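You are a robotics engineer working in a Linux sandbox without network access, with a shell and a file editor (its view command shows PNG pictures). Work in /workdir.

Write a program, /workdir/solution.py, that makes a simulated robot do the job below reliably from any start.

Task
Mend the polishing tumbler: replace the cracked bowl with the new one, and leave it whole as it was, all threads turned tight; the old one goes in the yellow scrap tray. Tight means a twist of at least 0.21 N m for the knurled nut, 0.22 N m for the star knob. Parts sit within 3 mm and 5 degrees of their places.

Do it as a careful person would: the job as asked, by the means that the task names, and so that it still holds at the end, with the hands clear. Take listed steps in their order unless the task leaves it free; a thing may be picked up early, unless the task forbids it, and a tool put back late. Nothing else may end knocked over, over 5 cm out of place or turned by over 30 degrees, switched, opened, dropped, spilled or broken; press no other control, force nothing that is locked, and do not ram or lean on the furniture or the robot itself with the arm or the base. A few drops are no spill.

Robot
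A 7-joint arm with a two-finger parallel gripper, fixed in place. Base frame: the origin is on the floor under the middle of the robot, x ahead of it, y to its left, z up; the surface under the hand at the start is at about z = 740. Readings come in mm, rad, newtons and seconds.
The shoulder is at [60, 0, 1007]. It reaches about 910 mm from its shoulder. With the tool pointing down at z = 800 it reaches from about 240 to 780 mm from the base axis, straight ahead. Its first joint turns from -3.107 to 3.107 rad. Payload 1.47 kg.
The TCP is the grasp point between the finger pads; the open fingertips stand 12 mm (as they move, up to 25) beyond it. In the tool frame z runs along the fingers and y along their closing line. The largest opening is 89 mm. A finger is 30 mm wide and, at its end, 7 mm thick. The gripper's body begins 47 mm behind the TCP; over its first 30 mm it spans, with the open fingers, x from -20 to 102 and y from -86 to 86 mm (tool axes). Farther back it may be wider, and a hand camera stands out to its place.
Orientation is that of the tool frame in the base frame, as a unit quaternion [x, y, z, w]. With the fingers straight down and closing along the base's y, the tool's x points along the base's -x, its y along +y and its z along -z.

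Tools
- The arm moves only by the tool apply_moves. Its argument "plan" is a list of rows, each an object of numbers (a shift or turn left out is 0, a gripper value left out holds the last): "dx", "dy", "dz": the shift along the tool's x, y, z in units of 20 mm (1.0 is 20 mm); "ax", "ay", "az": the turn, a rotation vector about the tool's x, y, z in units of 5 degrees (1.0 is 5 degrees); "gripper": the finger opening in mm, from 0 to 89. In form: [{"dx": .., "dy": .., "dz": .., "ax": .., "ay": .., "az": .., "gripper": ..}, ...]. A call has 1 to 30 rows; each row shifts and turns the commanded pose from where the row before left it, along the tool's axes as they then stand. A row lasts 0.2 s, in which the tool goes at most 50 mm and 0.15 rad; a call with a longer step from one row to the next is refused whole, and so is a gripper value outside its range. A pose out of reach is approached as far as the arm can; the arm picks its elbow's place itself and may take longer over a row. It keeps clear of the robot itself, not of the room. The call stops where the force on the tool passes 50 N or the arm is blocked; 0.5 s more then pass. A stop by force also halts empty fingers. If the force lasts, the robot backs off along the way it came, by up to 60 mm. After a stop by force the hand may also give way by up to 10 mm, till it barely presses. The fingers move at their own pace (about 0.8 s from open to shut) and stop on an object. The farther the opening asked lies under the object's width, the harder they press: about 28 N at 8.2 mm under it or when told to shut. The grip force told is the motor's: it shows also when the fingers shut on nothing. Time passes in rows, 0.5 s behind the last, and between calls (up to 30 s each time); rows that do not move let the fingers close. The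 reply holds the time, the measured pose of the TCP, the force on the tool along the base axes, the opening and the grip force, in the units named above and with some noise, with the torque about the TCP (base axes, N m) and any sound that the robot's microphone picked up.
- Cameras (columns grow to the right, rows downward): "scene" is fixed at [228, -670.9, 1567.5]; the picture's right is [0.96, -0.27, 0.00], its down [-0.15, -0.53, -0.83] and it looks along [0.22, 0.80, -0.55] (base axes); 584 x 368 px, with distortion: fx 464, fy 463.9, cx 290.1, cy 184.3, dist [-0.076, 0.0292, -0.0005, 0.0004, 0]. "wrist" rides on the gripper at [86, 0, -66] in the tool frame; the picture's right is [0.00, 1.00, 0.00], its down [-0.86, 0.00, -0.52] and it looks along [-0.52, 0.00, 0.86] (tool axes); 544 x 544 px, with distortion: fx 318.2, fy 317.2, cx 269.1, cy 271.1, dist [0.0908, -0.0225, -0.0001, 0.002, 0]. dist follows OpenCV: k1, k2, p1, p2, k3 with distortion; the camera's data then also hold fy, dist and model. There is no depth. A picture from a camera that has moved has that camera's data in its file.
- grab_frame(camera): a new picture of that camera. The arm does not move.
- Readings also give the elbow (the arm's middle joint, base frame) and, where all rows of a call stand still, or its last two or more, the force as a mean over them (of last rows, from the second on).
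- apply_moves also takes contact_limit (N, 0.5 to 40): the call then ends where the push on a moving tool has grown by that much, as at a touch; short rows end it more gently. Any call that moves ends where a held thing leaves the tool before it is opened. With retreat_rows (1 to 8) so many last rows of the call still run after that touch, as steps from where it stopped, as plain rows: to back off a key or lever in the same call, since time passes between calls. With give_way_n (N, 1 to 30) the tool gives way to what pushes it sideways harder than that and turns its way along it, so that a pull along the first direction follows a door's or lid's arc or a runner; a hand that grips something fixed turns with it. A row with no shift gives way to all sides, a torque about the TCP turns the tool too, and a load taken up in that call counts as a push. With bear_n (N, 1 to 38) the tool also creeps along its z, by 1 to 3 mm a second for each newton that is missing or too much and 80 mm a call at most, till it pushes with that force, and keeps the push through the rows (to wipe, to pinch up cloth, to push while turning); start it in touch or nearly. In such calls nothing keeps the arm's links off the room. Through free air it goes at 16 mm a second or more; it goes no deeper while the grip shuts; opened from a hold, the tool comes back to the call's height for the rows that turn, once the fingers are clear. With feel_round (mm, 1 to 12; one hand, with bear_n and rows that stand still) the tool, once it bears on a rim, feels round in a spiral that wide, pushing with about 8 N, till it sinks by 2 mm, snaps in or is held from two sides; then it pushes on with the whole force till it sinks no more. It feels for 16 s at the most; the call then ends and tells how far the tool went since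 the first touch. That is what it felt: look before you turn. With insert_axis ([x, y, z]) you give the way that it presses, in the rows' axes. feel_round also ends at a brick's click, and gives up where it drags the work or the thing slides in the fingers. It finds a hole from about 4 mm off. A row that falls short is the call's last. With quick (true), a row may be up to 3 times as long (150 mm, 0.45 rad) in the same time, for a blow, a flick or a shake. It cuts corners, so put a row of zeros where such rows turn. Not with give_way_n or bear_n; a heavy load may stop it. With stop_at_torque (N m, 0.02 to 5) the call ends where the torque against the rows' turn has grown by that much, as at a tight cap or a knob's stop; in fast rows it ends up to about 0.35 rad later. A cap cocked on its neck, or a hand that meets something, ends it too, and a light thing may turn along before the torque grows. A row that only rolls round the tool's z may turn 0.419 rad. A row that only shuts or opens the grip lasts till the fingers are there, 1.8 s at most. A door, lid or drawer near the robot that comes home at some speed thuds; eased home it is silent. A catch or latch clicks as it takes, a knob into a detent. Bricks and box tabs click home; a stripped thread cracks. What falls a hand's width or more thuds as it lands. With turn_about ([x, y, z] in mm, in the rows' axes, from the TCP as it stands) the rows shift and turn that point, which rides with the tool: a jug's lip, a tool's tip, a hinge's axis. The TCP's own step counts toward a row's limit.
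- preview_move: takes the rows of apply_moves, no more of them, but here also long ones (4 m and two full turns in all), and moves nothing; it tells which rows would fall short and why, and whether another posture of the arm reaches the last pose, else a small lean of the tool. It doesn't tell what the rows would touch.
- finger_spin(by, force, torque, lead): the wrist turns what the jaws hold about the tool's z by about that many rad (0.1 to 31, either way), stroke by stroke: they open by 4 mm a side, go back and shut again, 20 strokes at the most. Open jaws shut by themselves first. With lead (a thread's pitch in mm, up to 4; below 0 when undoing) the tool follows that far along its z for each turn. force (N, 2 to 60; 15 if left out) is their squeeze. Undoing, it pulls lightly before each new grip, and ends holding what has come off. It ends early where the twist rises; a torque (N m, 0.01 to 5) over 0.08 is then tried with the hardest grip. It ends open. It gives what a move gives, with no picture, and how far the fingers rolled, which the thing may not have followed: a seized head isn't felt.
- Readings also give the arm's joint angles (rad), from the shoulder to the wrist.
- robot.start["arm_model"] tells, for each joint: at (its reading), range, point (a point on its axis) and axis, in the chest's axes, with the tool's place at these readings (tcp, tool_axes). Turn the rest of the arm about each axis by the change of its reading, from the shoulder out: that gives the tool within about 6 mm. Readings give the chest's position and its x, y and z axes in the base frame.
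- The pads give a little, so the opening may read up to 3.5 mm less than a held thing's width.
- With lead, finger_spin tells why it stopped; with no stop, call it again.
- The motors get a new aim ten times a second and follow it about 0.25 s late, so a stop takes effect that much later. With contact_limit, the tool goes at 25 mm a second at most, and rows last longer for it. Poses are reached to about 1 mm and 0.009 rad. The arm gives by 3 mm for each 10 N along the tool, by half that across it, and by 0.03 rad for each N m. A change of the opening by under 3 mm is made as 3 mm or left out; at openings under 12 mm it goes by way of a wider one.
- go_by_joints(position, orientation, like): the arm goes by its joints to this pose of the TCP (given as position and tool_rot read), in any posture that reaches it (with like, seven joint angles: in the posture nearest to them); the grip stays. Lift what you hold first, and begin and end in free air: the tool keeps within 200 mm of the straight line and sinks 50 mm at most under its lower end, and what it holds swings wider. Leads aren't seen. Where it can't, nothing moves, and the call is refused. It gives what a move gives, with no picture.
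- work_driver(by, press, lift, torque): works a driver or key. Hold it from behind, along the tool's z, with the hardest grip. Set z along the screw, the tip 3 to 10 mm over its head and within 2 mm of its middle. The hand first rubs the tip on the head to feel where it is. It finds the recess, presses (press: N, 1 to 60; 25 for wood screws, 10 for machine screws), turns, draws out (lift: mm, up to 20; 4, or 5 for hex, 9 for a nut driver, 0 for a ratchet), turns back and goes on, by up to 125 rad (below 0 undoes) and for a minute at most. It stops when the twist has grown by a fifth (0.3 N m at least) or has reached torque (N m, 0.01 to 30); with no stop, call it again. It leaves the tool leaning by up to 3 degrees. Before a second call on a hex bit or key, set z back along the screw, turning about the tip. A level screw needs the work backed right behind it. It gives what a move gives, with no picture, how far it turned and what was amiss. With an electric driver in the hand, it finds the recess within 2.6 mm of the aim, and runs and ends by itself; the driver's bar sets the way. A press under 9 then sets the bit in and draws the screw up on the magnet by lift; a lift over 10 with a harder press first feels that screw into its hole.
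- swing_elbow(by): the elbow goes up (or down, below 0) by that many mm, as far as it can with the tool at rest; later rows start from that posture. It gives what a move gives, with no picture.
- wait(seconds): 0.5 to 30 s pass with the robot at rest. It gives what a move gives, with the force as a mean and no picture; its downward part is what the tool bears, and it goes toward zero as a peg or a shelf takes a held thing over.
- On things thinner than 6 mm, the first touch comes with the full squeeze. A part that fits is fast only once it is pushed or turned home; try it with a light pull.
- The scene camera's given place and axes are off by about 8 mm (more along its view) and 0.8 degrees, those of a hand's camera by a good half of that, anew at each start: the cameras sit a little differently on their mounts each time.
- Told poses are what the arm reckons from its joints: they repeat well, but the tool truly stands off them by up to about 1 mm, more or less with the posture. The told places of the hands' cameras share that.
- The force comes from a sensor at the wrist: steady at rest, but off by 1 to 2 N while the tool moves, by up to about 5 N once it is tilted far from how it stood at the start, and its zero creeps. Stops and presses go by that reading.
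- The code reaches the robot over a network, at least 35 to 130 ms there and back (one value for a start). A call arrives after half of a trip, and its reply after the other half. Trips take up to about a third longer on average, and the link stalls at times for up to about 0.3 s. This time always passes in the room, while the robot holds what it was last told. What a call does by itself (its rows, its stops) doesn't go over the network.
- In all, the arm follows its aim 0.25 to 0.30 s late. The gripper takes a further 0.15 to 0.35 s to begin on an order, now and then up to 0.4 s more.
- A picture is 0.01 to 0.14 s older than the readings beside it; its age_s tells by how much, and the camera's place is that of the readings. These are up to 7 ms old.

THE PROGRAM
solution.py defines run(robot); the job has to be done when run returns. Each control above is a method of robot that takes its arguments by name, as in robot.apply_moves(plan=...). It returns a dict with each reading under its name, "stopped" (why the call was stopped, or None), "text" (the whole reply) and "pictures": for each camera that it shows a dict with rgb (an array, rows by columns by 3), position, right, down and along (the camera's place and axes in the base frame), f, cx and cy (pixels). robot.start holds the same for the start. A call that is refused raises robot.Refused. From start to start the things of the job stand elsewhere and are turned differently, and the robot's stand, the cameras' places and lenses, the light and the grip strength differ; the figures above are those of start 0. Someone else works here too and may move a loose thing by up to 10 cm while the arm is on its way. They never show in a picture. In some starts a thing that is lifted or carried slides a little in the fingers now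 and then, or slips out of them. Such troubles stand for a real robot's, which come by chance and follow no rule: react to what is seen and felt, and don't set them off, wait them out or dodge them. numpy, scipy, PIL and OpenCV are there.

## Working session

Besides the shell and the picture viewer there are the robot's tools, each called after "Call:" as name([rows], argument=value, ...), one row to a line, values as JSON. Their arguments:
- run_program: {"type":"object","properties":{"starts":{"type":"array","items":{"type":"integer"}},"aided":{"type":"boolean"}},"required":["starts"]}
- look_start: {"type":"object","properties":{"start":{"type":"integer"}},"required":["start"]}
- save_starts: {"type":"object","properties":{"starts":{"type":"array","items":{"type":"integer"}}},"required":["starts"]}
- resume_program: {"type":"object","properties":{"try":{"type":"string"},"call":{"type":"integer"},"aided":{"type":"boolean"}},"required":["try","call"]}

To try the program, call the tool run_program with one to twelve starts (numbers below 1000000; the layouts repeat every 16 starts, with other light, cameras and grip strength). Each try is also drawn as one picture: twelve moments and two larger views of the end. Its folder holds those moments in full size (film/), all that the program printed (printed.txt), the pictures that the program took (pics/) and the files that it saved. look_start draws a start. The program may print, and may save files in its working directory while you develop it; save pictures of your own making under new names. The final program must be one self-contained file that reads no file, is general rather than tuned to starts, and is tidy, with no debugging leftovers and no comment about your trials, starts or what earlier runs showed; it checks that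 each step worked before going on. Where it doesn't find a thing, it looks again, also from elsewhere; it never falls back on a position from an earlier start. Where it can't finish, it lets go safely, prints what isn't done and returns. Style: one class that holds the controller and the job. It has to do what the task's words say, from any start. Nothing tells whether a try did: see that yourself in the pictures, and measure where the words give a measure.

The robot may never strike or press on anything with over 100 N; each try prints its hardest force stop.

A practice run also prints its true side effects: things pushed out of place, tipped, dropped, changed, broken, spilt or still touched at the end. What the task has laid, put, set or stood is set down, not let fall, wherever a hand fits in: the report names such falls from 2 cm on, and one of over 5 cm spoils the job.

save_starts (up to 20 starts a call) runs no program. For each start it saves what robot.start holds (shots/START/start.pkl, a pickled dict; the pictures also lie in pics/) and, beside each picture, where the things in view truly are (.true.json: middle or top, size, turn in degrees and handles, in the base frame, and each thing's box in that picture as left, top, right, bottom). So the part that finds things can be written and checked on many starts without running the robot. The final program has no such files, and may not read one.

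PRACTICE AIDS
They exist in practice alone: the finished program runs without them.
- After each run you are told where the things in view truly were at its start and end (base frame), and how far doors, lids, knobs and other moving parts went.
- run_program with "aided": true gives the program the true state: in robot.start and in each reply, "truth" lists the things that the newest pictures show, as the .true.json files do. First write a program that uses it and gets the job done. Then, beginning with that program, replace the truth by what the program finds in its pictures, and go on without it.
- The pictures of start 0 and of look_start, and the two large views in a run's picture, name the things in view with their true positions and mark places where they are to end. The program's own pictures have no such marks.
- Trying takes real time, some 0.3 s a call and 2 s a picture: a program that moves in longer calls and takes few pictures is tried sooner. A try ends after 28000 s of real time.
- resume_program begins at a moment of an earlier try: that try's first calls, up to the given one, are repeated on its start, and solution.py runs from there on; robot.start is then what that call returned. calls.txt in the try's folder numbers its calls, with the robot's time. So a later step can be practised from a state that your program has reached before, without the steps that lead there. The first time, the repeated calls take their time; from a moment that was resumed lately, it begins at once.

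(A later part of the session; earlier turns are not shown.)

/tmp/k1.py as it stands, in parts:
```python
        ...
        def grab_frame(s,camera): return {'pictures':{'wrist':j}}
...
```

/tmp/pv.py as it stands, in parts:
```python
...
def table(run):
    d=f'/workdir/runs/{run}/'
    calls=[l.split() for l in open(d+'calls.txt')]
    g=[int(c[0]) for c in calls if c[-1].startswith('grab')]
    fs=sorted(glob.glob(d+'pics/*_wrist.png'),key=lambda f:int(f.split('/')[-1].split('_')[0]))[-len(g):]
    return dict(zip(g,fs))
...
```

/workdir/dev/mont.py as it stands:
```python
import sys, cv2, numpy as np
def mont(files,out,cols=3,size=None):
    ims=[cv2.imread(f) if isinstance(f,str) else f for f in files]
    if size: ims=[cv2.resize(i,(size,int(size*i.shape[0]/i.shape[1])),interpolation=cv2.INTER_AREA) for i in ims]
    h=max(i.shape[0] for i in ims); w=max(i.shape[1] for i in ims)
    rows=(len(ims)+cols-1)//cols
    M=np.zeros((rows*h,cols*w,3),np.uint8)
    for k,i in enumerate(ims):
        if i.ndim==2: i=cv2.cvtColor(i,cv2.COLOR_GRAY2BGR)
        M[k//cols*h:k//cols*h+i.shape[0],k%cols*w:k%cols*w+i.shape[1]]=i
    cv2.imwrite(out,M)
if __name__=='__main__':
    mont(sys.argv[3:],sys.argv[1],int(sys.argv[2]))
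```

Call:
run_program(starts=[220,221,222,223,224,225,226,227,228,229])

```text
start 220: the program ran to its end; ended at 977 s after 492 calls; force stops 0; side effects: none; picture: runs/075_start220/film.png
truly, at the start (base frame, mm): tumbler base middle [332.0, 422.0, 843.0], turned -78.0 degrees; new bowl middle [399.0, 629.0, 775.0], turned -81.0 degrees; tumbler lid middle [332.0, 422.0, 907.0], turned -78.0 degrees; red fibre washer middle [332.0, 422.0, 928.0], turned -78.0 degrees; star knob middle [332.0, 422.0, 941.0], turned -78.0 degrees; cracked bowl middle [332.0, 422.0, 860.0], turned -78.0 degrees; yellow scrap tray top [448.0, 195.0, 744.0], turned 90.0 degrees
truly, at the end (base frame, mm): tumbler base middle [333.0, 422.0, 843.0], turned -78.0 degrees; new bowl middle [333.0, 423.0, 860.0], turned 109.0 degrees; tumbler lid middle [333.0, 423.0, 907.0], turned -78.0 degrees; red fibre washer middle [333.0, 423.0, 928.0], turned -78.0 degrees; star knob middle [333.0, 422.0, 941.0], turned 0.0 degrees; cracked bowl middle [451.0, 195.0, 779.0], turned -28.0 degrees; yellow scrap tray top [448.0, 195.0, 744.0], turned 90.0 degrees; ribbed washer rest middle [288.0, 210.0, 746.0], turned -90.0 degrees; yellow scrap tray middle [448.0, 195.0, 752.0], turned -90.0 degrees; tumbler leaflet middle [720.0, 407.0, 873.0], turned -101.0 degrees
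the fibre washer slipped from the fingers; trying again
the rubber cushion slipped from the fingers; trying again
the new bowl slipped from the fingers; trying again
the steel washer slipped from the fingers; trying again
The tumbler is mended.

start 221: the program ran to its end; ended at 782 s after 344 calls; force stops 0; side effects: none; picture: runs/075_start221/film.png
truly, at the start (base frame, mm): tumbler base middle [329.0, 477.0, 843.0], turned -82.0 degrees; new bowl middle [455.0, 664.0, 775.0], turned -84.0 degrees; tumbler lid middle [329.0, 477.0, 907.0], turned -82.0 degrees; red fibre washer middle [329.0, 477.0, 928.0], turned -82.0 degrees; star knob middle [329.0, 477.0, 941.0], turned -82.0 degrees; cracked bowl middle [329.0, 477.0, 860.0], turned -82.0 degrees; yellow scrap tray top [428.0, 261.0, 744.0], turned 90.0 degrees; yellow scrap tray middle [428.0, 261.0, 752.0], turned -90.0 degrees; ribbed washer rest middle [288.0, 260.0, 746.0], turned -90.0 degrees
truly, at the end (base frame, mm): tumbler base middle [329.0, 477.0, 843.0], turned -83.0 degrees; new bowl middle [329.0, 478.0, 860.0], turned -71.0 degrees; tumbler lid middle [329.0, 478.0, 907.0], turned -82.0 degrees; red fibre washer middle [329.0, 477.0, 928.0], turned -82.0 degrees; star knob middle [329.0, 477.0, 941.0], turned 5.0 degrees; cracked bowl middle [429.0, 264.0, 779.0], turned -26.0 degrees; yellow scrap tray top [428.0, 261.0, 744.0], turned 90.0 degrees; ribbed washer rest middle [288.0, 260.0, 746.0], turned -90.0 degrees; yellow scrap tray middle [428.0, 261.0, 752.0], turned -90.0 degrees
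The tumbler is mended.

start 222: the program ran to its end; ended at 853 s after 393 calls; force stops 0; side effects: none; picture: runs/075_start222/film.png
truly, at the start (base frame, mm): tumbler base middle [431.0, 421.0, 843.0], turned -97.0 degrees; new bowl middle [494.0, 645.0, 775.0], turned -87.0 degrees; tumbler lid middle [431.0, 421.0, 907.0], turned -97.0 degrees; red fibre washer middle [431.0, 421.0, 928.0], turned -97.0 degrees; star knob middle [431.0, 421.0, 941.0], turned -97.0 degrees; cracked bowl middle [431.0, 421.0, 860.0], turned -97.0 degrees; yellow scrap tray top [490.0, 209.0, 744.0], turned 89.0 degrees; ribbed washer rest middle [338.0, 210.0, 746.0], turned -90.0 degrees; yellow scrap tray middle [490.0, 209.0, 752.0], turned -91.0 degrees
truly, at the end (base frame, mm): tumbler base middle [431.0, 421.0, 843.0], turned -97.0 degrees; new bowl middle [430.0, 421.0, 860.0], turned -97.0 degrees; tumbler lid middle [431.0, 422.0, 907.0], turned -97.0 degrees; red fibre washer middle [432.0, 421.0, 928.0], turned -45.0 degrees; star knob middle [431.0, 421.0, 941.0], turned -11.0 degrees; cracked bowl middle [489.0, 210.0, 779.0], turned -37.0 degrees; yellow scrap tray top [490.0, 209.0, 744.0], turned 89.0 degrees; yellow scrap tray middle [490.0, 209.0, 752.0], turned -91.0 degrees; ribbed washer rest middle [338.0, 211.0, 746.0], turned -90.0 degrees; tumbler leaflet middle [776.0, 413.0, 873.0], turned -85.0 degrees
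the fibre washer slipped from the fingers; trying again
room had to be made to get at the fibre washer; trying again
The tumbler is mended.

start 223: the program ran to its end; ended at 745 s after 320 calls; force stops 0; side effects: none; picture: runs/075_start223/film.png
truly, at the start (base frame, mm): tumbler base middle [424.0, 310.0, 843.0], turned -64.0 degrees; new bowl middle [401.0, 548.0, 775.0], turned -94.0 degrees; tumbler lid middle [424.0, 310.0, 907.0], turned -64.0 degrees; red fibre washer middle [424.0, 310.0, 928.0], turned -64.0 degrees; star knob middle [424.0, 310.0, 941.0], turned -64.0 degrees; cracked bowl middle [424.0, 310.0, 860.0], turned -64.0 degrees; yellow scrap tray top [548.0, 95.0, 744.0], turned 90.0 degrees
truly, at the end (base frame, mm): tumbler base middle [424.0, 310.0, 843.0], turned -66.0 degrees; new bowl middle [425.0, 310.0, 860.0], turned 162.0 degrees; tumbler lid middle [425.0, 310.0, 907.0], turned -66.0 degrees; red fibre washer middle [425.0, 310.0, 928.0], turned -66.0 degrees; star knob middle [424.0, 310.0, 941.0], turned -34.0 degrees; cracked bowl middle [551.0, 95.0, 779.0], turned -13.0 degrees; yellow scrap tray top [548.0, 95.0, 744.0], turned 90.0 degrees; ribbed washer rest middle [388.0, 110.0, 746.0], turned -90.0 degrees; yellow scrap tray middle [548.0, 95.0, 752.0], turned -90.0 degrees
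The tumbler is mended.

start 224: the program ran to its end; ended at 732 s after 319 calls; force stops 0; side effects: none; picture: runs/075_start224/film.png
truly, at the start (base frame, mm): tumbler base middle [509.0, 336.0, 843.0], turned -91.0 degrees; new bowl middle [489.0, 541.0, 775.0], turned -52.0 degrees; tumbler lid middle [509.0, 336.0, 907.0], turned -91.0 degrees; red fibre washer middle [509.0, 336.0, 928.0], turned -91.0 degrees; star knob middle [509.0, 336.0, 941.0], turned -91.0 degrees; cracked bowl middle [509.0, 336.0, 860.0], turned -91.0 degrees; yellow scrap tray top [560.0, 126.0, 744.0], turned 92.0 degrees; ribbed washer rest middle [388.0, 110.0, 746.0], turned -90.0 degrees
truly, at the end (base frame, mm): tumbler base middle [509.0, 336.0, 843.0], turned -91.0 degrees; new bowl middle [510.0, 336.0, 860.0], turned -150.0 degrees; tumbler lid middle [509.0, 336.0, 907.0], turned -6.0 degrees; red fibre washer middle [509.0, 335.0, 928.0], turned -92.0 degrees; star knob middle [509.0, 336.0, 941.0], turned -4.0 degrees; cracked bowl middle [560.0, 124.0, 779.0], turned -31.0 degrees; yellow scrap tray top [560.0, 126.0, 744.0], turned 92.0 degrees; tumbler leaflet middle [799.0, 307.0, 873.0], turned -86.0 degrees; yellow scrap tray middle [560.0, 126.0, 752.0], turned -88.0 degrees; ribbed washer rest middle [388.0, 110.0, 746.0], turned -90.0 degrees
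The tumbler is mended.

start 225: the program ran to its end; ended at 771 s after 334 calls; force stops 0; side effects: none; picture: runs/075_start225/film.png
truly, at the start (base frame, mm): tumbler base middle [635.0, 314.0, 843.0], turned -122.0 degrees; new bowl middle [478.0, 546.0, 775.0], turned -110.0 degrees; tumbler lid middle [635.0, 314.0, 907.0], turned -122.0 degrees; red fibre washer middle [635.0, 314.0, 928.0], turned -122.0 degrees; star knob middle [635.0, 314.0, 941.0], turned -122.0 degrees; cracked bowl middle [635.0, 314.0, 860.0], turned -122.0 degrees; yellow scrap tray top [598.0, 95.0, 744.0], turned 90.0 degrees; ribbed washer rest middle [438.0, 110.0, 746.0], turned -90.0 degrees
truly, at the end (base frame, mm): tumbler base middle [635.0, 314.0, 843.0], turned -123.0 degrees; new bowl middle [634.0, 314.0, 860.0], turned 141.0 degrees; tumbler lid middle [635.0, 313.0, 907.0], turned -123.0 degrees; red fibre washer middle [635.0, 314.0, 928.0], turned -122.0 degrees; star knob middle [635.0, 314.0, 941.0], turned -103.0 degrees; cracked bowl middle [600.0, 95.0, 779.0], turned -58.0 degrees; yellow scrap tray top [598.0, 95.0, 744.0], turned 90.0 degrees; tumbler leaflet middle [883.0, 342.0, 873.0], turned -91.0 degrees; yellow scrap tray middle [598.0, 95.0, 752.0], turned -90.0 degrees; ribbed washer rest middle [438.0, 110.0, 746.0], turned -90.0 degrees
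The tumbler is mended.

start 226: the program ran to its end; ended at 755 s after 320 calls; force stops 0; side effects: none; picture: runs/075_start226/film.png
truly, at the start (base frame, mm): tumbler base middle [482.0, 486.0, 843.0], turned -91.0 degrees; new bowl middle [441.0, 677.0, 775.0], turned -95.0 degrees; tumbler lid middle [482.0, 486.0, 907.0], turned -91.0 degrees; red fibre washer middle [482.0, 486.0, 928.0], turned -91.0 degrees; star knob middle [482.0, 486.0, 941.0], turned -91.0 degrees; cracked bowl middle [482.0, 486.0, 860.0], turned -91.0 degrees; yellow scrap tray top [541.0, 258.0, 744.0], turned 83.0 degrees
truly, at the end (base frame, mm): tumbler base middle [482.0, 486.0, 843.0], turned -91.0 degrees; new bowl middle [482.0, 486.0, 860.0], turned -117.0 degrees; tumbler lid middle [482.0, 486.0, 907.0], turned -91.0 degrees; red fibre washer middle [482.0, 487.0, 928.0], turned -82.0 degrees; star knob middle [482.0, 486.0, 941.0], turned -6.0 degrees; cracked bowl middle [544.0, 259.0, 779.0], turned -31.0 degrees; yellow scrap tray top [541.0, 258.0, 744.0], turned 83.0 degrees; yellow scrap tray middle [541.0, 258.0, 752.0], turned -97.0 degrees; ribbed washer rest middle [388.0, 260.0, 746.0], turned -90.0 degrees; tumbler leaflet middle [839.0, 500.0, 873.0], turned -99.0 degrees
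The tumbler is mended.

start 227: the program ran to its end; ended at 801 s after 360 calls; force stops 0; side effects: none; picture: runs/075_start227/film.png
truly, at the start (base frame, mm): tumbler base middle [368.0, 365.0, 843.0], turned -108.0 degrees; new bowl middle [345.0, 557.0, 775.0], turned -88.0 degrees; tumbler lid middle [368.0, 365.0, 907.0], turned -108.0 degrees; red fibre washer middle [368.0, 365.0, 928.0], turned -108.0 degrees; star knob middle [368.0, 365.0, 941.0], turned -108.0 degrees; cracked bowl middle [368.0, 365.0, 860.0], turned -108.0 degrees; yellow scrap tray top [505.0, 155.0, 744.0], turned 91.0 degrees; ribbed washer rest middle [338.0, 160.0, 746.0], turned -90.0 degrees; yellow scrap tray middle [505.0, 155.0, 752.0], turned -89.0 degrees
truly, at the end (base frame, mm): tumbler base middle [368.0, 365.0, 843.0], turned -108.0 degrees; new bowl middle [368.0, 365.0, 860.0], turned 176.0 degrees; tumbler lid middle [368.0, 365.0, 907.0], turned -108.0 degrees; red fibre washer middle [368.0, 365.0, 928.0], turned -107.0 degrees; star knob middle [368.0, 365.0, 941.0], turned -32.0 degrees; cracked bowl middle [507.0, 154.0, 779.0], turned -58.0 degrees; yellow scrap tray top [505.0, 155.0, 744.0], turned 91.0 degrees; ribbed washer rest middle [339.0, 162.0, 746.0], turned -89.0 degrees; yellow scrap tray middle [505.0, 155.0, 752.0], turned -89.0 degrees
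the knurled nut was missed; trying again
The tumbler is mended.

start 228: the program ran to its end; ended at 740 s after 319 calls; force stops 0; side effects: none; picture: runs/075_start228/film.png
truly, at the start (base frame, mm): tumbler base middle [489.0, 317.0, 843.0], turned -71.0 degrees; new bowl middle [500.0, 550.0, 775.0], turned -80.0 degrees; tumbler lid middle [489.0, 317.0, 907.0], turned -71.0 degrees; red fibre washer middle [489.0, 317.0, 928.0], turned -71.0 degrees; star knob middle [489.0, 317.0, 941.0], turned -71.0 degrees; cracked bowl middle [489.0, 317.0, 860.0], turned -71.0 degrees; yellow scrap tray top [580.0, 108.0, 744.0], turned 90.0 degrees; ribbed washer rest middle [438.0, 110.0, 746.0], turned -90.0 degrees; yellow scrap tray middle [580.0, 108.0, 752.0], turned -90.0 degrees
truly, at the end (base frame, mm): tumbler base middle [489.0, 317.0, 843.0], turned -71.0 degrees; new bowl middle [489.0, 318.0, 860.0], turned 180.0 degrees; tumbler lid middle [490.0, 317.0, 907.0], turned -71.0 degrees; red fibre washer middle [490.0, 317.0, 928.0], turned -69.0 degrees; star knob middle [489.0, 317.0, 941.0], turned 37.0 degrees; cracked bowl middle [581.0, 107.0, 779.0], turned -13.0 degrees; yellow scrap tray top [580.0, 108.0, 744.0], turned 90.0 degrees; ribbed washer rest middle [438.0, 110.0, 746.0], turned -90.0 degrees; yellow scrap tray middle [580.0, 108.0, 752.0], turned -90.0 degrees; tumbler leaflet middle [857.0, 415.0, 873.0], turned -80.0 degrees
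The tumbler is mended.

start 229: the program ran to its end; ended at 740 s after 320 calls; force stops 0; side effects: none; picture: runs/075_start229/film.png
truly, at the start (base frame, mm): tumbler base middle [467.0, 520.0, 843.0], turned -106.0 degrees; new bowl middle [451.0, 723.0, 775.0], turned -78.0 degrees; tumbler lid middle [467.0, 520.0, 907.0], turned -106.0 degrees; red fibre washer middle [467.0, 520.0, 928.0], turned -106.0 degrees; star knob middle [467.0, 520.0, 941.0], turned -106.0 degrees; cracked bowl middle [467.0, 520.0, 860.0], turned -106.0 degrees; yellow scrap tray top [552.0, 305.0, 744.0], turned 88.0 degrees
truly, at the end (base frame, mm): tumbler base middle [467.0, 520.0, 843.0], turned -106.0 degrees; new bowl middle [467.0, 521.0, 860.0], turned -72.0 degrees; tumbler lid middle [468.0, 521.0, 907.0], turned -110.0 degrees; red fibre washer middle [467.0, 520.0, 928.0], turned -98.0 degrees; star knob middle [467.0, 520.0, 941.0], turned -35.0 degrees; cracked bowl middle [554.0, 305.0, 779.0], turned -40.0 degrees; yellow scrap tray top [552.0, 305.0, 744.0], turned 88.0 degrees; ribbed washer rest middle [388.0, 310.0, 746.0], turned -90.0 degrees; yellow scrap tray middle [552.0, 305.0, 752.0], turned -92.0 degrees; tumbler leaflet middle [827.0, 603.0, 873.0], turned -106.0 degrees
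The tumbler is mended.
```

```bash
cd /workdir; cmp solution.py dev/core_v10.py && echo "solution.py == tested version"; ls runs/075_start220; grep -n -i "finger_spin" runs/075_start220/calls.txt | cut -c1-330; sed -n 1,4p runs/075_start220/calls.txt | cut -c1-200; cat /tmp/pv.py | head -20
```

```text
solution.py == tested version
calls.txt
film
film.png
pics
printed.txt
solution.py
387:387 763.3 s finger_spin
486:486 970.9 s finger_spin
1 1.3 s apply_moves
2 3.7 s go_by_joints
3 4.5 s apply_moves
4 5.3 s apply_moves
import glob,cv2,sys
sys.path.insert(0,'/workdir/dev')
from mont import mont
def table(run):
    d=f'/workdir/runs/{run}/'
    calls=[l.split() for l in open(d+'calls.txt')]
    g=[int(c[0]) for c in calls if c[-1].startswith('grab')]
    fs=sorted(glob.glob(d+'pics/*_wrist.png'),key=lambda f:int(f.split('/')[-1].split('_')[0]))[-len(g):]
    return dict(zip(g,fs))
if __name__=='__main__':
    d=table(sys.argv[1])
    if len(sys.argv)==2: print(list(d)); sys.exit()
    s=float(sys.argv[3]); ims=[]
    for k in sys.argv[4:]:
        im=cv2.resize(cv2.imread(d[int(k)]),None,fx=s,fy=s,interpolation=cv2.INTER_AREA); cv2.putText(im,k,(4,18),0,.6,(0,255,255),2); ims.append(im)
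    mont(ims,'/tmp/a.png',int(sys.argv[2]))
```

View /workdir/runs/075_start220/film.png

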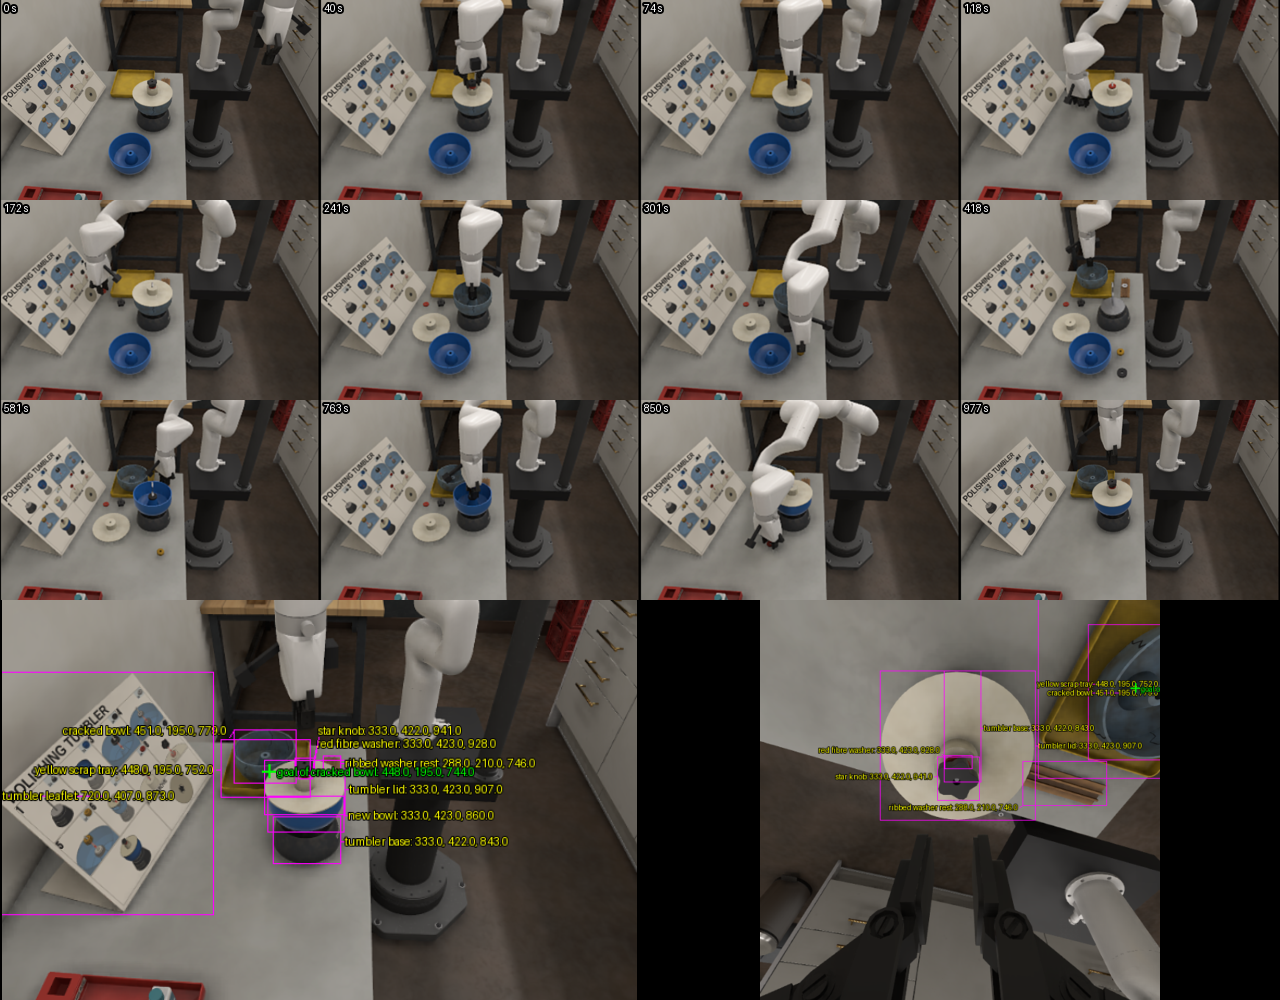

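```bash
cd /workdir; ls runs/075_start221/film | tr '\n' ' '; python3 - <<'EOF'
import glob,cv2,sys
sys.path.insert(0,'/workdir/dev')
from mont import mont
ims=[]
for k in range(221,230):
    f=sorted(x for x in glob.glob(f'/workdir/runs/075_start{k}/film/*') if 'wrist' not in x)[-1]
    im=cv2.resize(cv2.imread(f),(520,328),interpolation=cv2.INTER_AREA); cv2.putText(im,str(k),(4,18),0,.6,(0,255,255),2); ims.append(im)
mont(ims,'/tmp/a.png',3); print(f)
EOF
for k in 220 221 222 223 224 225 226 227 228 229; do echo -n "$k: "; grep finger_spin runs/075_start$k/calls.txt | awk '{printf $1" "}'; echo; done
cat > solution.py <<'EOF'
def run(robot):
    print([x for x in robot.start['text'].split('\n') if 'stop' in x or 'twist' in x or 'roll' in x or 'torque' in x])
    r = robot.grab_frame(camera='wrist')
    for t in r.get('truth') or []:
        if any(k in t['name'] for k in ('nut', 'steel', 'cushion', 'knob')) and 'centre' in t:
            print(t['name'], t['centre'], 'tilt', t['tilt'])
EOF
```

```text
00_0s.png 01_22s.png 02_67s.png 03_96s.png 04_141s.png 05_178s.png 06_263s.png 07_324s.png 08_453s.png 09_563s.png 10_736s.png 11_782s.png /workdir/runs/075_start229/film/11_740s.png
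220: 387 486 
221: 244 319 322 325 328 339 
222: 289 388 
223: 244 315 
224: 243 314 
225: 243 318 329 
226: 244 315 
227: 284 355 
228: 243 314 
229: 243 315 
```

View /tmp/a.png

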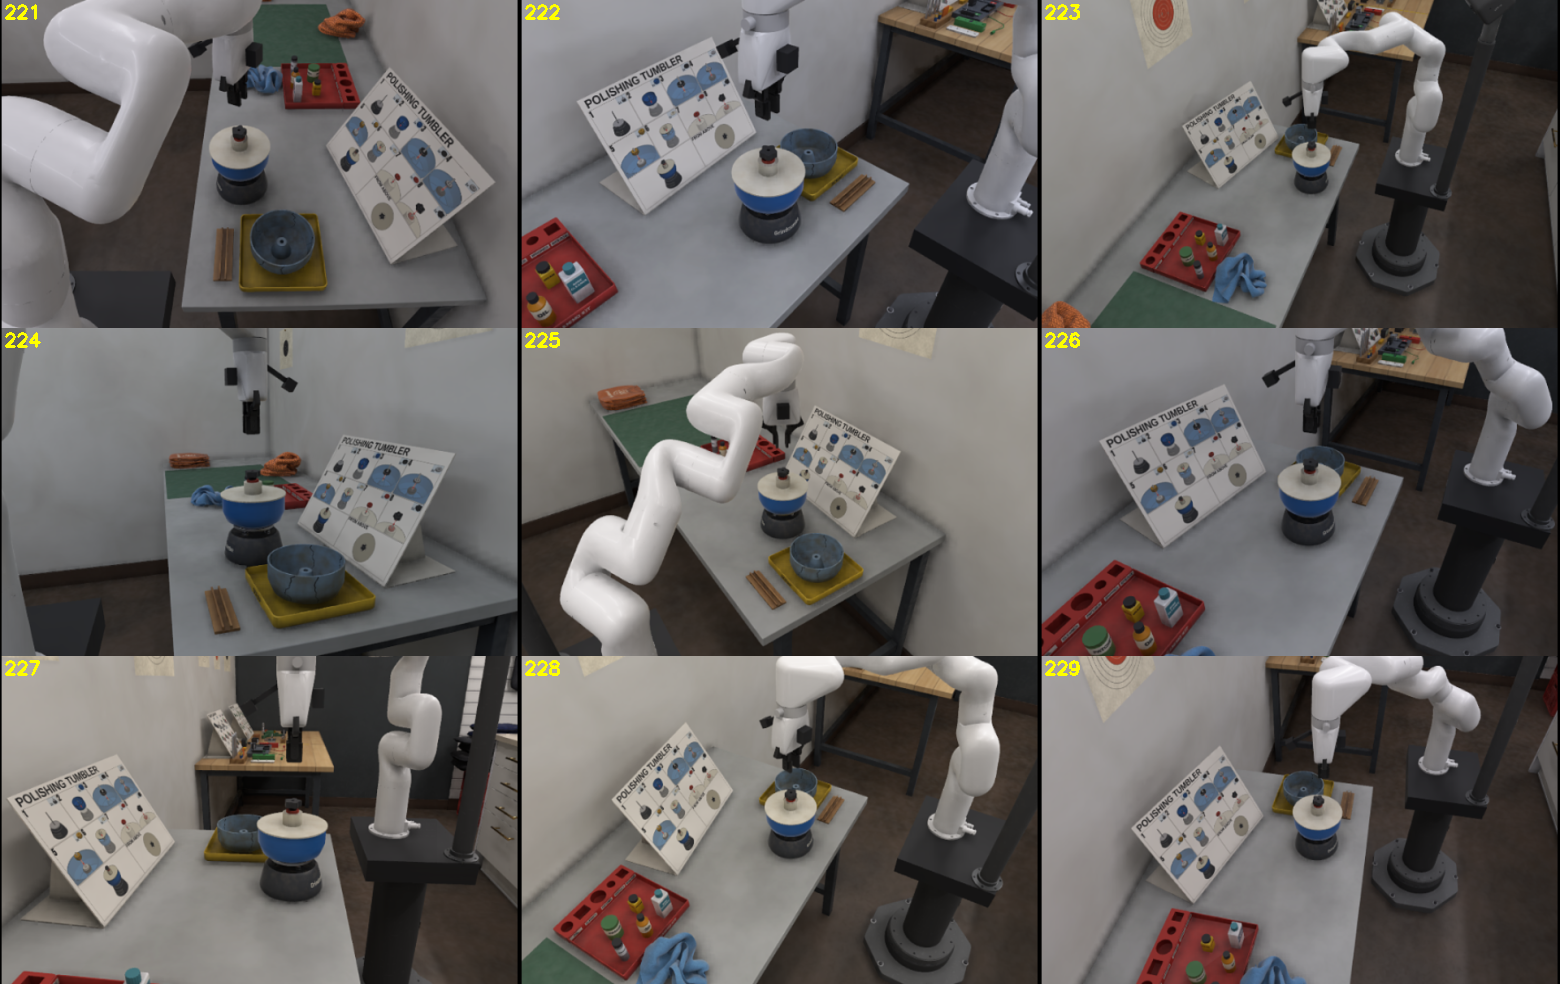

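Call:
resume_program(try="075_start220", call=387, aided=true)

```text
start 220: the program ran to its end; ended at 764 s after 1 calls; force stops 0; side effects: none; picture: runs/076_start220/film.png
truly, at the start (base frame, mm): tumbler base middle [332.0, 422.0, 843.0], turned -78.0 degrees; new bowl middle [399.0, 629.0, 775.0], turned -81.0 degrees; tumbler lid middle [332.0, 422.0, 907.0], turned -78.0 degrees; red fibre washer middle [332.0, 422.0, 928.0], turned -78.0 degrees; star knob middle [332.0, 422.0, 941.0], turned -78.0 degrees; cracked bowl middle [332.0, 422.0, 860.0], turned -78.0 degrees; yellow scrap tray top [448.0, 195.0, 744.0], turned 90.0 degrees
truly, at the end (base frame, mm): tumbler base middle [333.0, 422.0, 843.0], turned -78.0 degrees; new bowl middle [333.0, 422.0, 860.0], turned 108.0 degrees; rubber cushion middle [311.0, 448.0, 843.0], turned 176.0 degrees; tumbler lid middle [505.0, 479.0, 758.0], turned -88.0 degrees; red fibre washer middle [558.0, 342.0, 743.0], turned 20.0 degrees; knurled nut middle [333.0, 422.0, 892.0], turned 140.0 degrees; star knob middle [487.0, 341.0, 750.0], turned -82.0 degrees; cracked bowl middle [451.0, 195.0, 779.0], turned -28.0 degrees; ribbed washer rest middle [288.0, 210.0, 746.0], turned -90.0 degrees; yellow scrap tray middle [448.0, 195.0, 752.0], turned -90.0 degrees; tumbler leaflet middle [720.0, 407.0, 873.0], turned -101.0 degrees
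['ft_torque: [0.05, 0.08, -0.01]', 'fingers rolled: 0.175', 'stopped: the twist at the wrist rose to the torque asked for']
rubber cushion [311.0, 448.0, 843.0] tilt 32
knurled nut [333.0, 422.0, 892.0] tilt 0
star knob [487.0, 341.0, 750.0] tilt 0
```

Call:
resume_program(try="075_start220", call=486, aided=true)

```text
start 220: the program ran to its end; ended at 976 s after 1 calls; force stops 0; side effects: none; picture: runs/077_start220/film.png
truly, at the start (base frame, mm): tumbler base middle [332.0, 422.0, 843.0], turned -78.0 degrees; new bowl middle [399.0, 629.0, 775.0], turned -81.0 degrees; tumbler lid middle [332.0, 422.0, 907.0], turned -78.0 degrees; red fibre washer middle [332.0, 422.0, 928.0], turned -78.0 degrees; star knob middle [332.0, 422.0, 941.0], turned -78.0 degrees; cracked bowl middle [332.0, 422.0, 860.0], turned -78.0 degrees; yellow scrap tray top [448.0, 195.0, 744.0], turned 90.0 degrees
truly, at the end (base frame, mm): tumbler base middle [333.0, 422.0, 843.0], turned -78.0 degrees; new bowl middle [333.0, 422.0, 860.0], turned 108.0 degrees; tumbler lid middle [333.0, 423.0, 907.0], turned -78.0 degrees; red fibre washer middle [304.0, 630.0, 743.0], turned -80.0 degrees; star knob middle [333.0, 422.0, 941.0], turned 19.0 degrees; cracked bowl middle [451.0, 195.0, 779.0], turned -28.0 degrees; ribbed washer rest middle [288.0, 210.0, 746.0], turned -90.0 degrees; yellow scrap tray middle [448.0, 195.0, 752.0], turned -90.0 degrees; tumbler leaflet middle [720.0, 407.0, 873.0], turned -101.0 degrees
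['ft_torque: [0.15, 0.14, 0.0]', 'fingers rolled: 0.297', 'stopped: the twist at the wrist rose to the torque asked for']
rubber cushion [311.0, 449.0, 843.0] tilt 32
knurled nut [333.0, 422.0, 892.0] tilt 0
star knob [333.0, 422.0, 941.0] tilt 0
```

```bash
cd /workdir; cp dev/core_v10.py solution.py; cmp solution.py runs/075_start229/solution.py && echo "solution.py restored: same file as in the ten tries"
```

```text
solution.py restored: same file as in the ten tries
```

```bash
cd /workdir; python3 /tmp/pv.py 075_start220; python3 - <<'EOF'
import sys,cv2,json,numpy as np
sys.path.insert(0,'/tmp'); sys.path.insert(0,'/workdir/dev')
from pv import table
from mont import mont
d=table('075_start220'); ims=[]
for k in [k for k in d if 270<k<410]:
    im=cv2.resize(cv2.imread(d[k]),(300,300),interpolation=cv2.INTER_AREA); cv2.putText(im,str(k),(4,18),0,.6,(0,255,255),2); ims.append(im)
mont(ims,'/tmp/a.png',5); print(len(ims))
EOF
```

```text
[5, 7, 9, 11, 13, 15, 17, 19, 21, 27, 45, 53, 61, 67, 70, 73, 76, 79, 87, 95, 103, 111, 129, 137, 145, 153, 164, 167, 170, 173, 176, 183, 191, 199, 207, 210, 220, 223, 226, 228, 230, 233, 236, 243, 250, 256, 259, 262, 265, 268, 275, 283, 290, 296, 299, 302, 312, 315, 318, 321, 325, 333, 341, 348, 354, 357, 364, 394, 401, 409, 413, 416, 419, 422, 425, 432, 440, 447, 453, 456, 463]
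20
```

View /tmp/a.png

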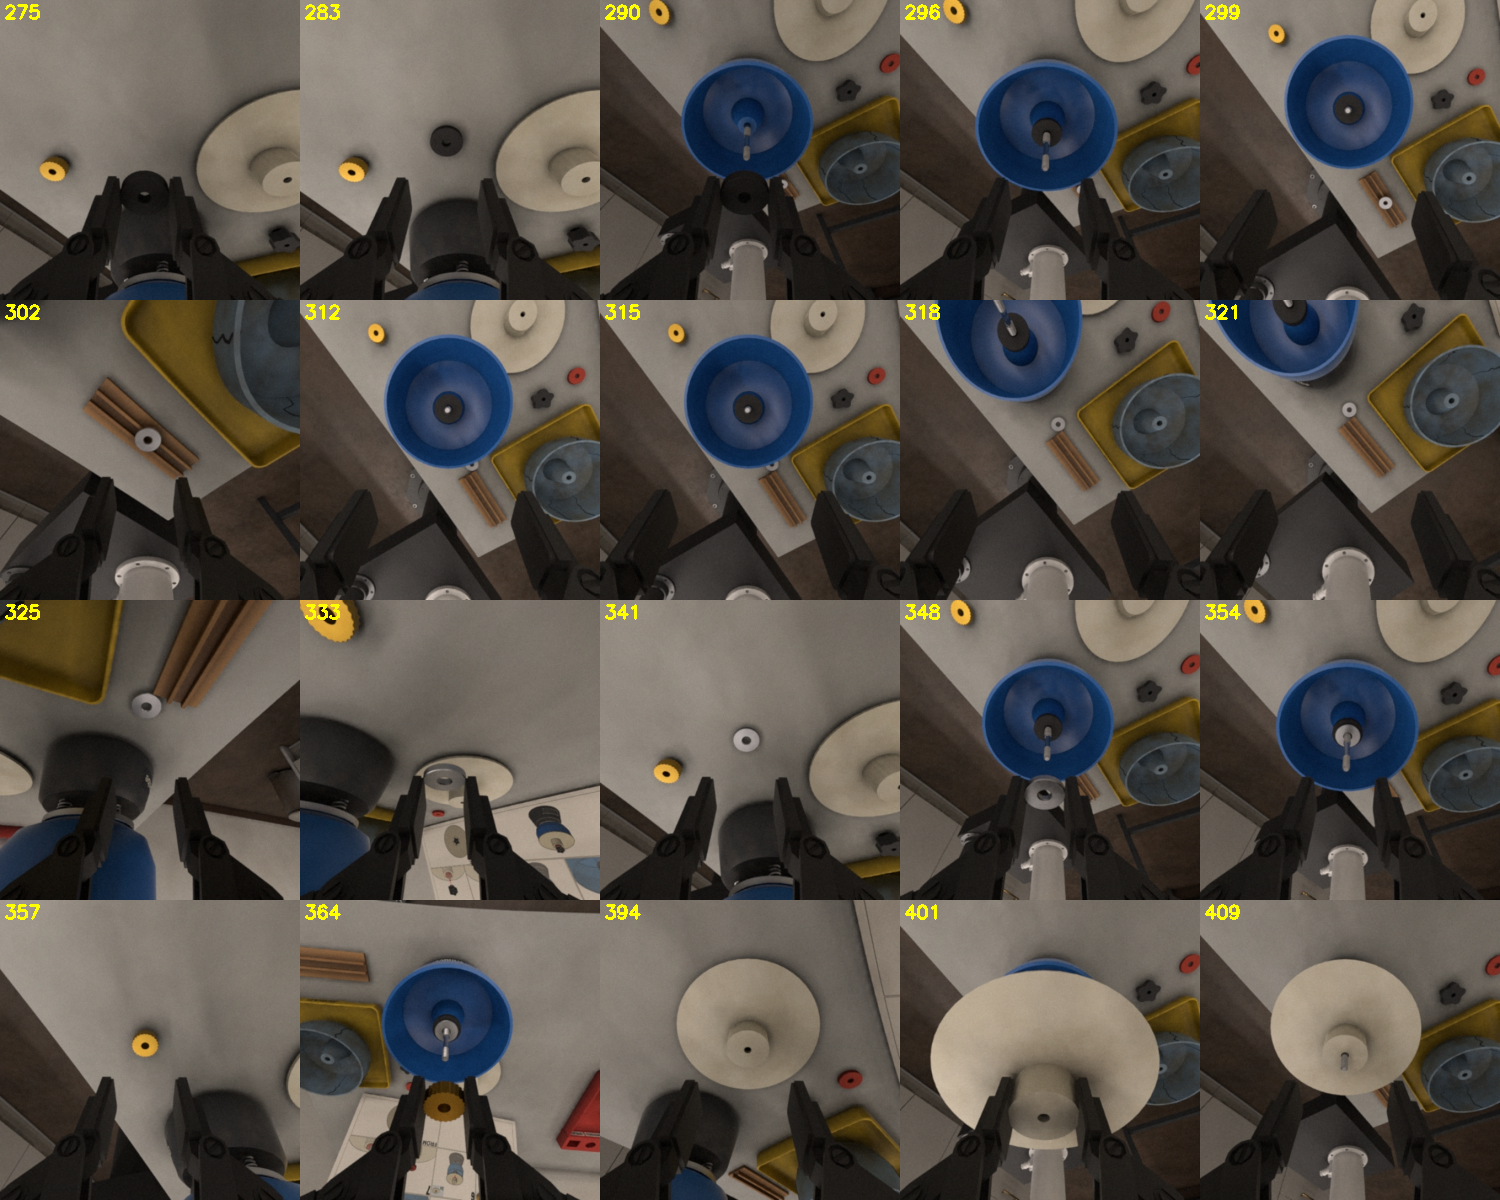

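```bash
cd /workdir; python3 - <<'EOF'
import sys,cv2,json,numpy as np
sys.path.insert(0,'/tmp'); sys.path.insert(0,'/workdir/dev')
from pv import table
from mont import mont
ims=[]
for s in range(220,230):
    run=f'075_start{s}'; d=table(run)
    spin=[int(l.split()[0]) for l in open(f'/workdir/runs/{run}/calls.txt') if 'finger_spin' in l][0]
    k=max(k for k in d if k<spin)
    im=cv2.imread(d[k])[110:410,130:410]
    im=np.uint8(255*(cv2.resize(im,(308,330))/255.)**0.75); cv2.putText(im,f'{s} #{k}',(4,18),0,.6,(0,255,255),2); ims.append(im)
mont(ims,'/tmp/a.png',5)
EOF
cmp solution.py runs/075_start229/solution.py && echo same; grep -n "TIGHT" solution.py
```

```text
same
35:TIGHT = 0.34                # N m
1321:            self.reading = self.robot.finger_spin(by=1.5, force=25.0, torque=TIGHT, lead=PITCH)
```

View /tmp/a.png

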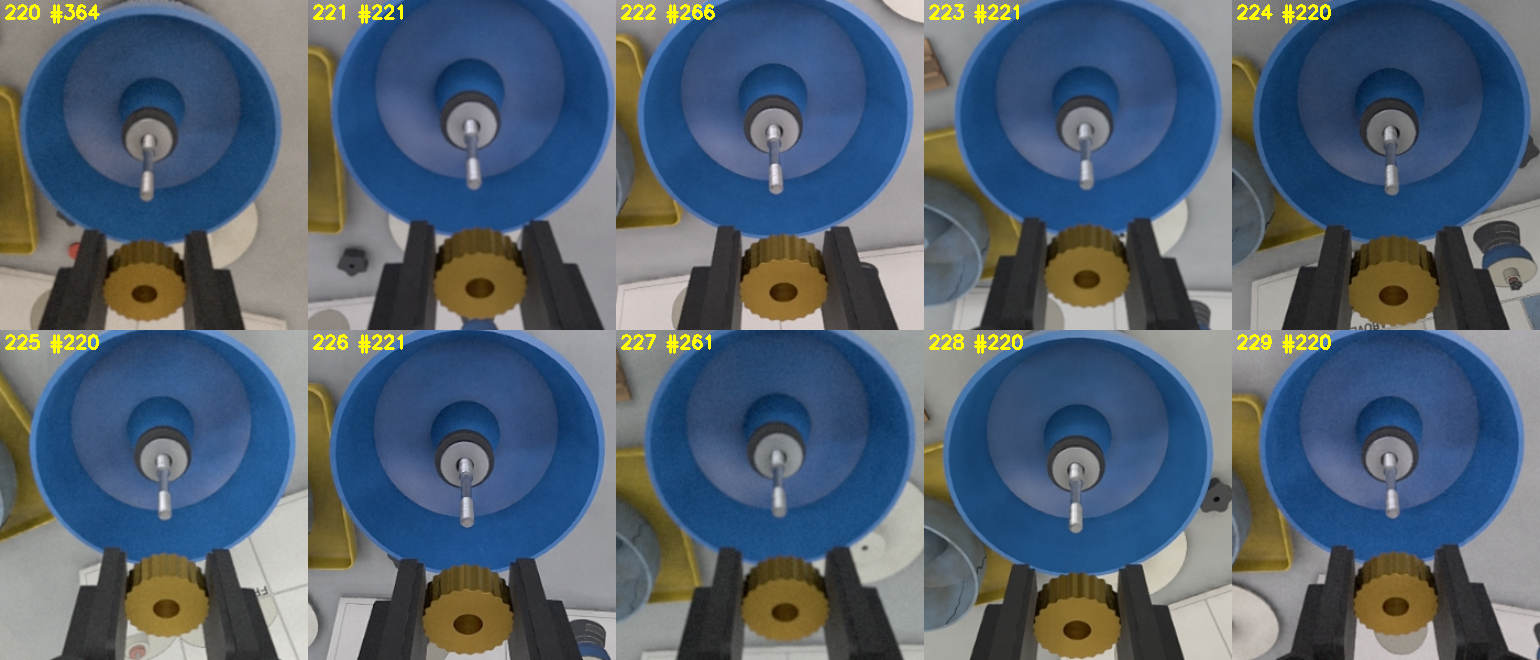

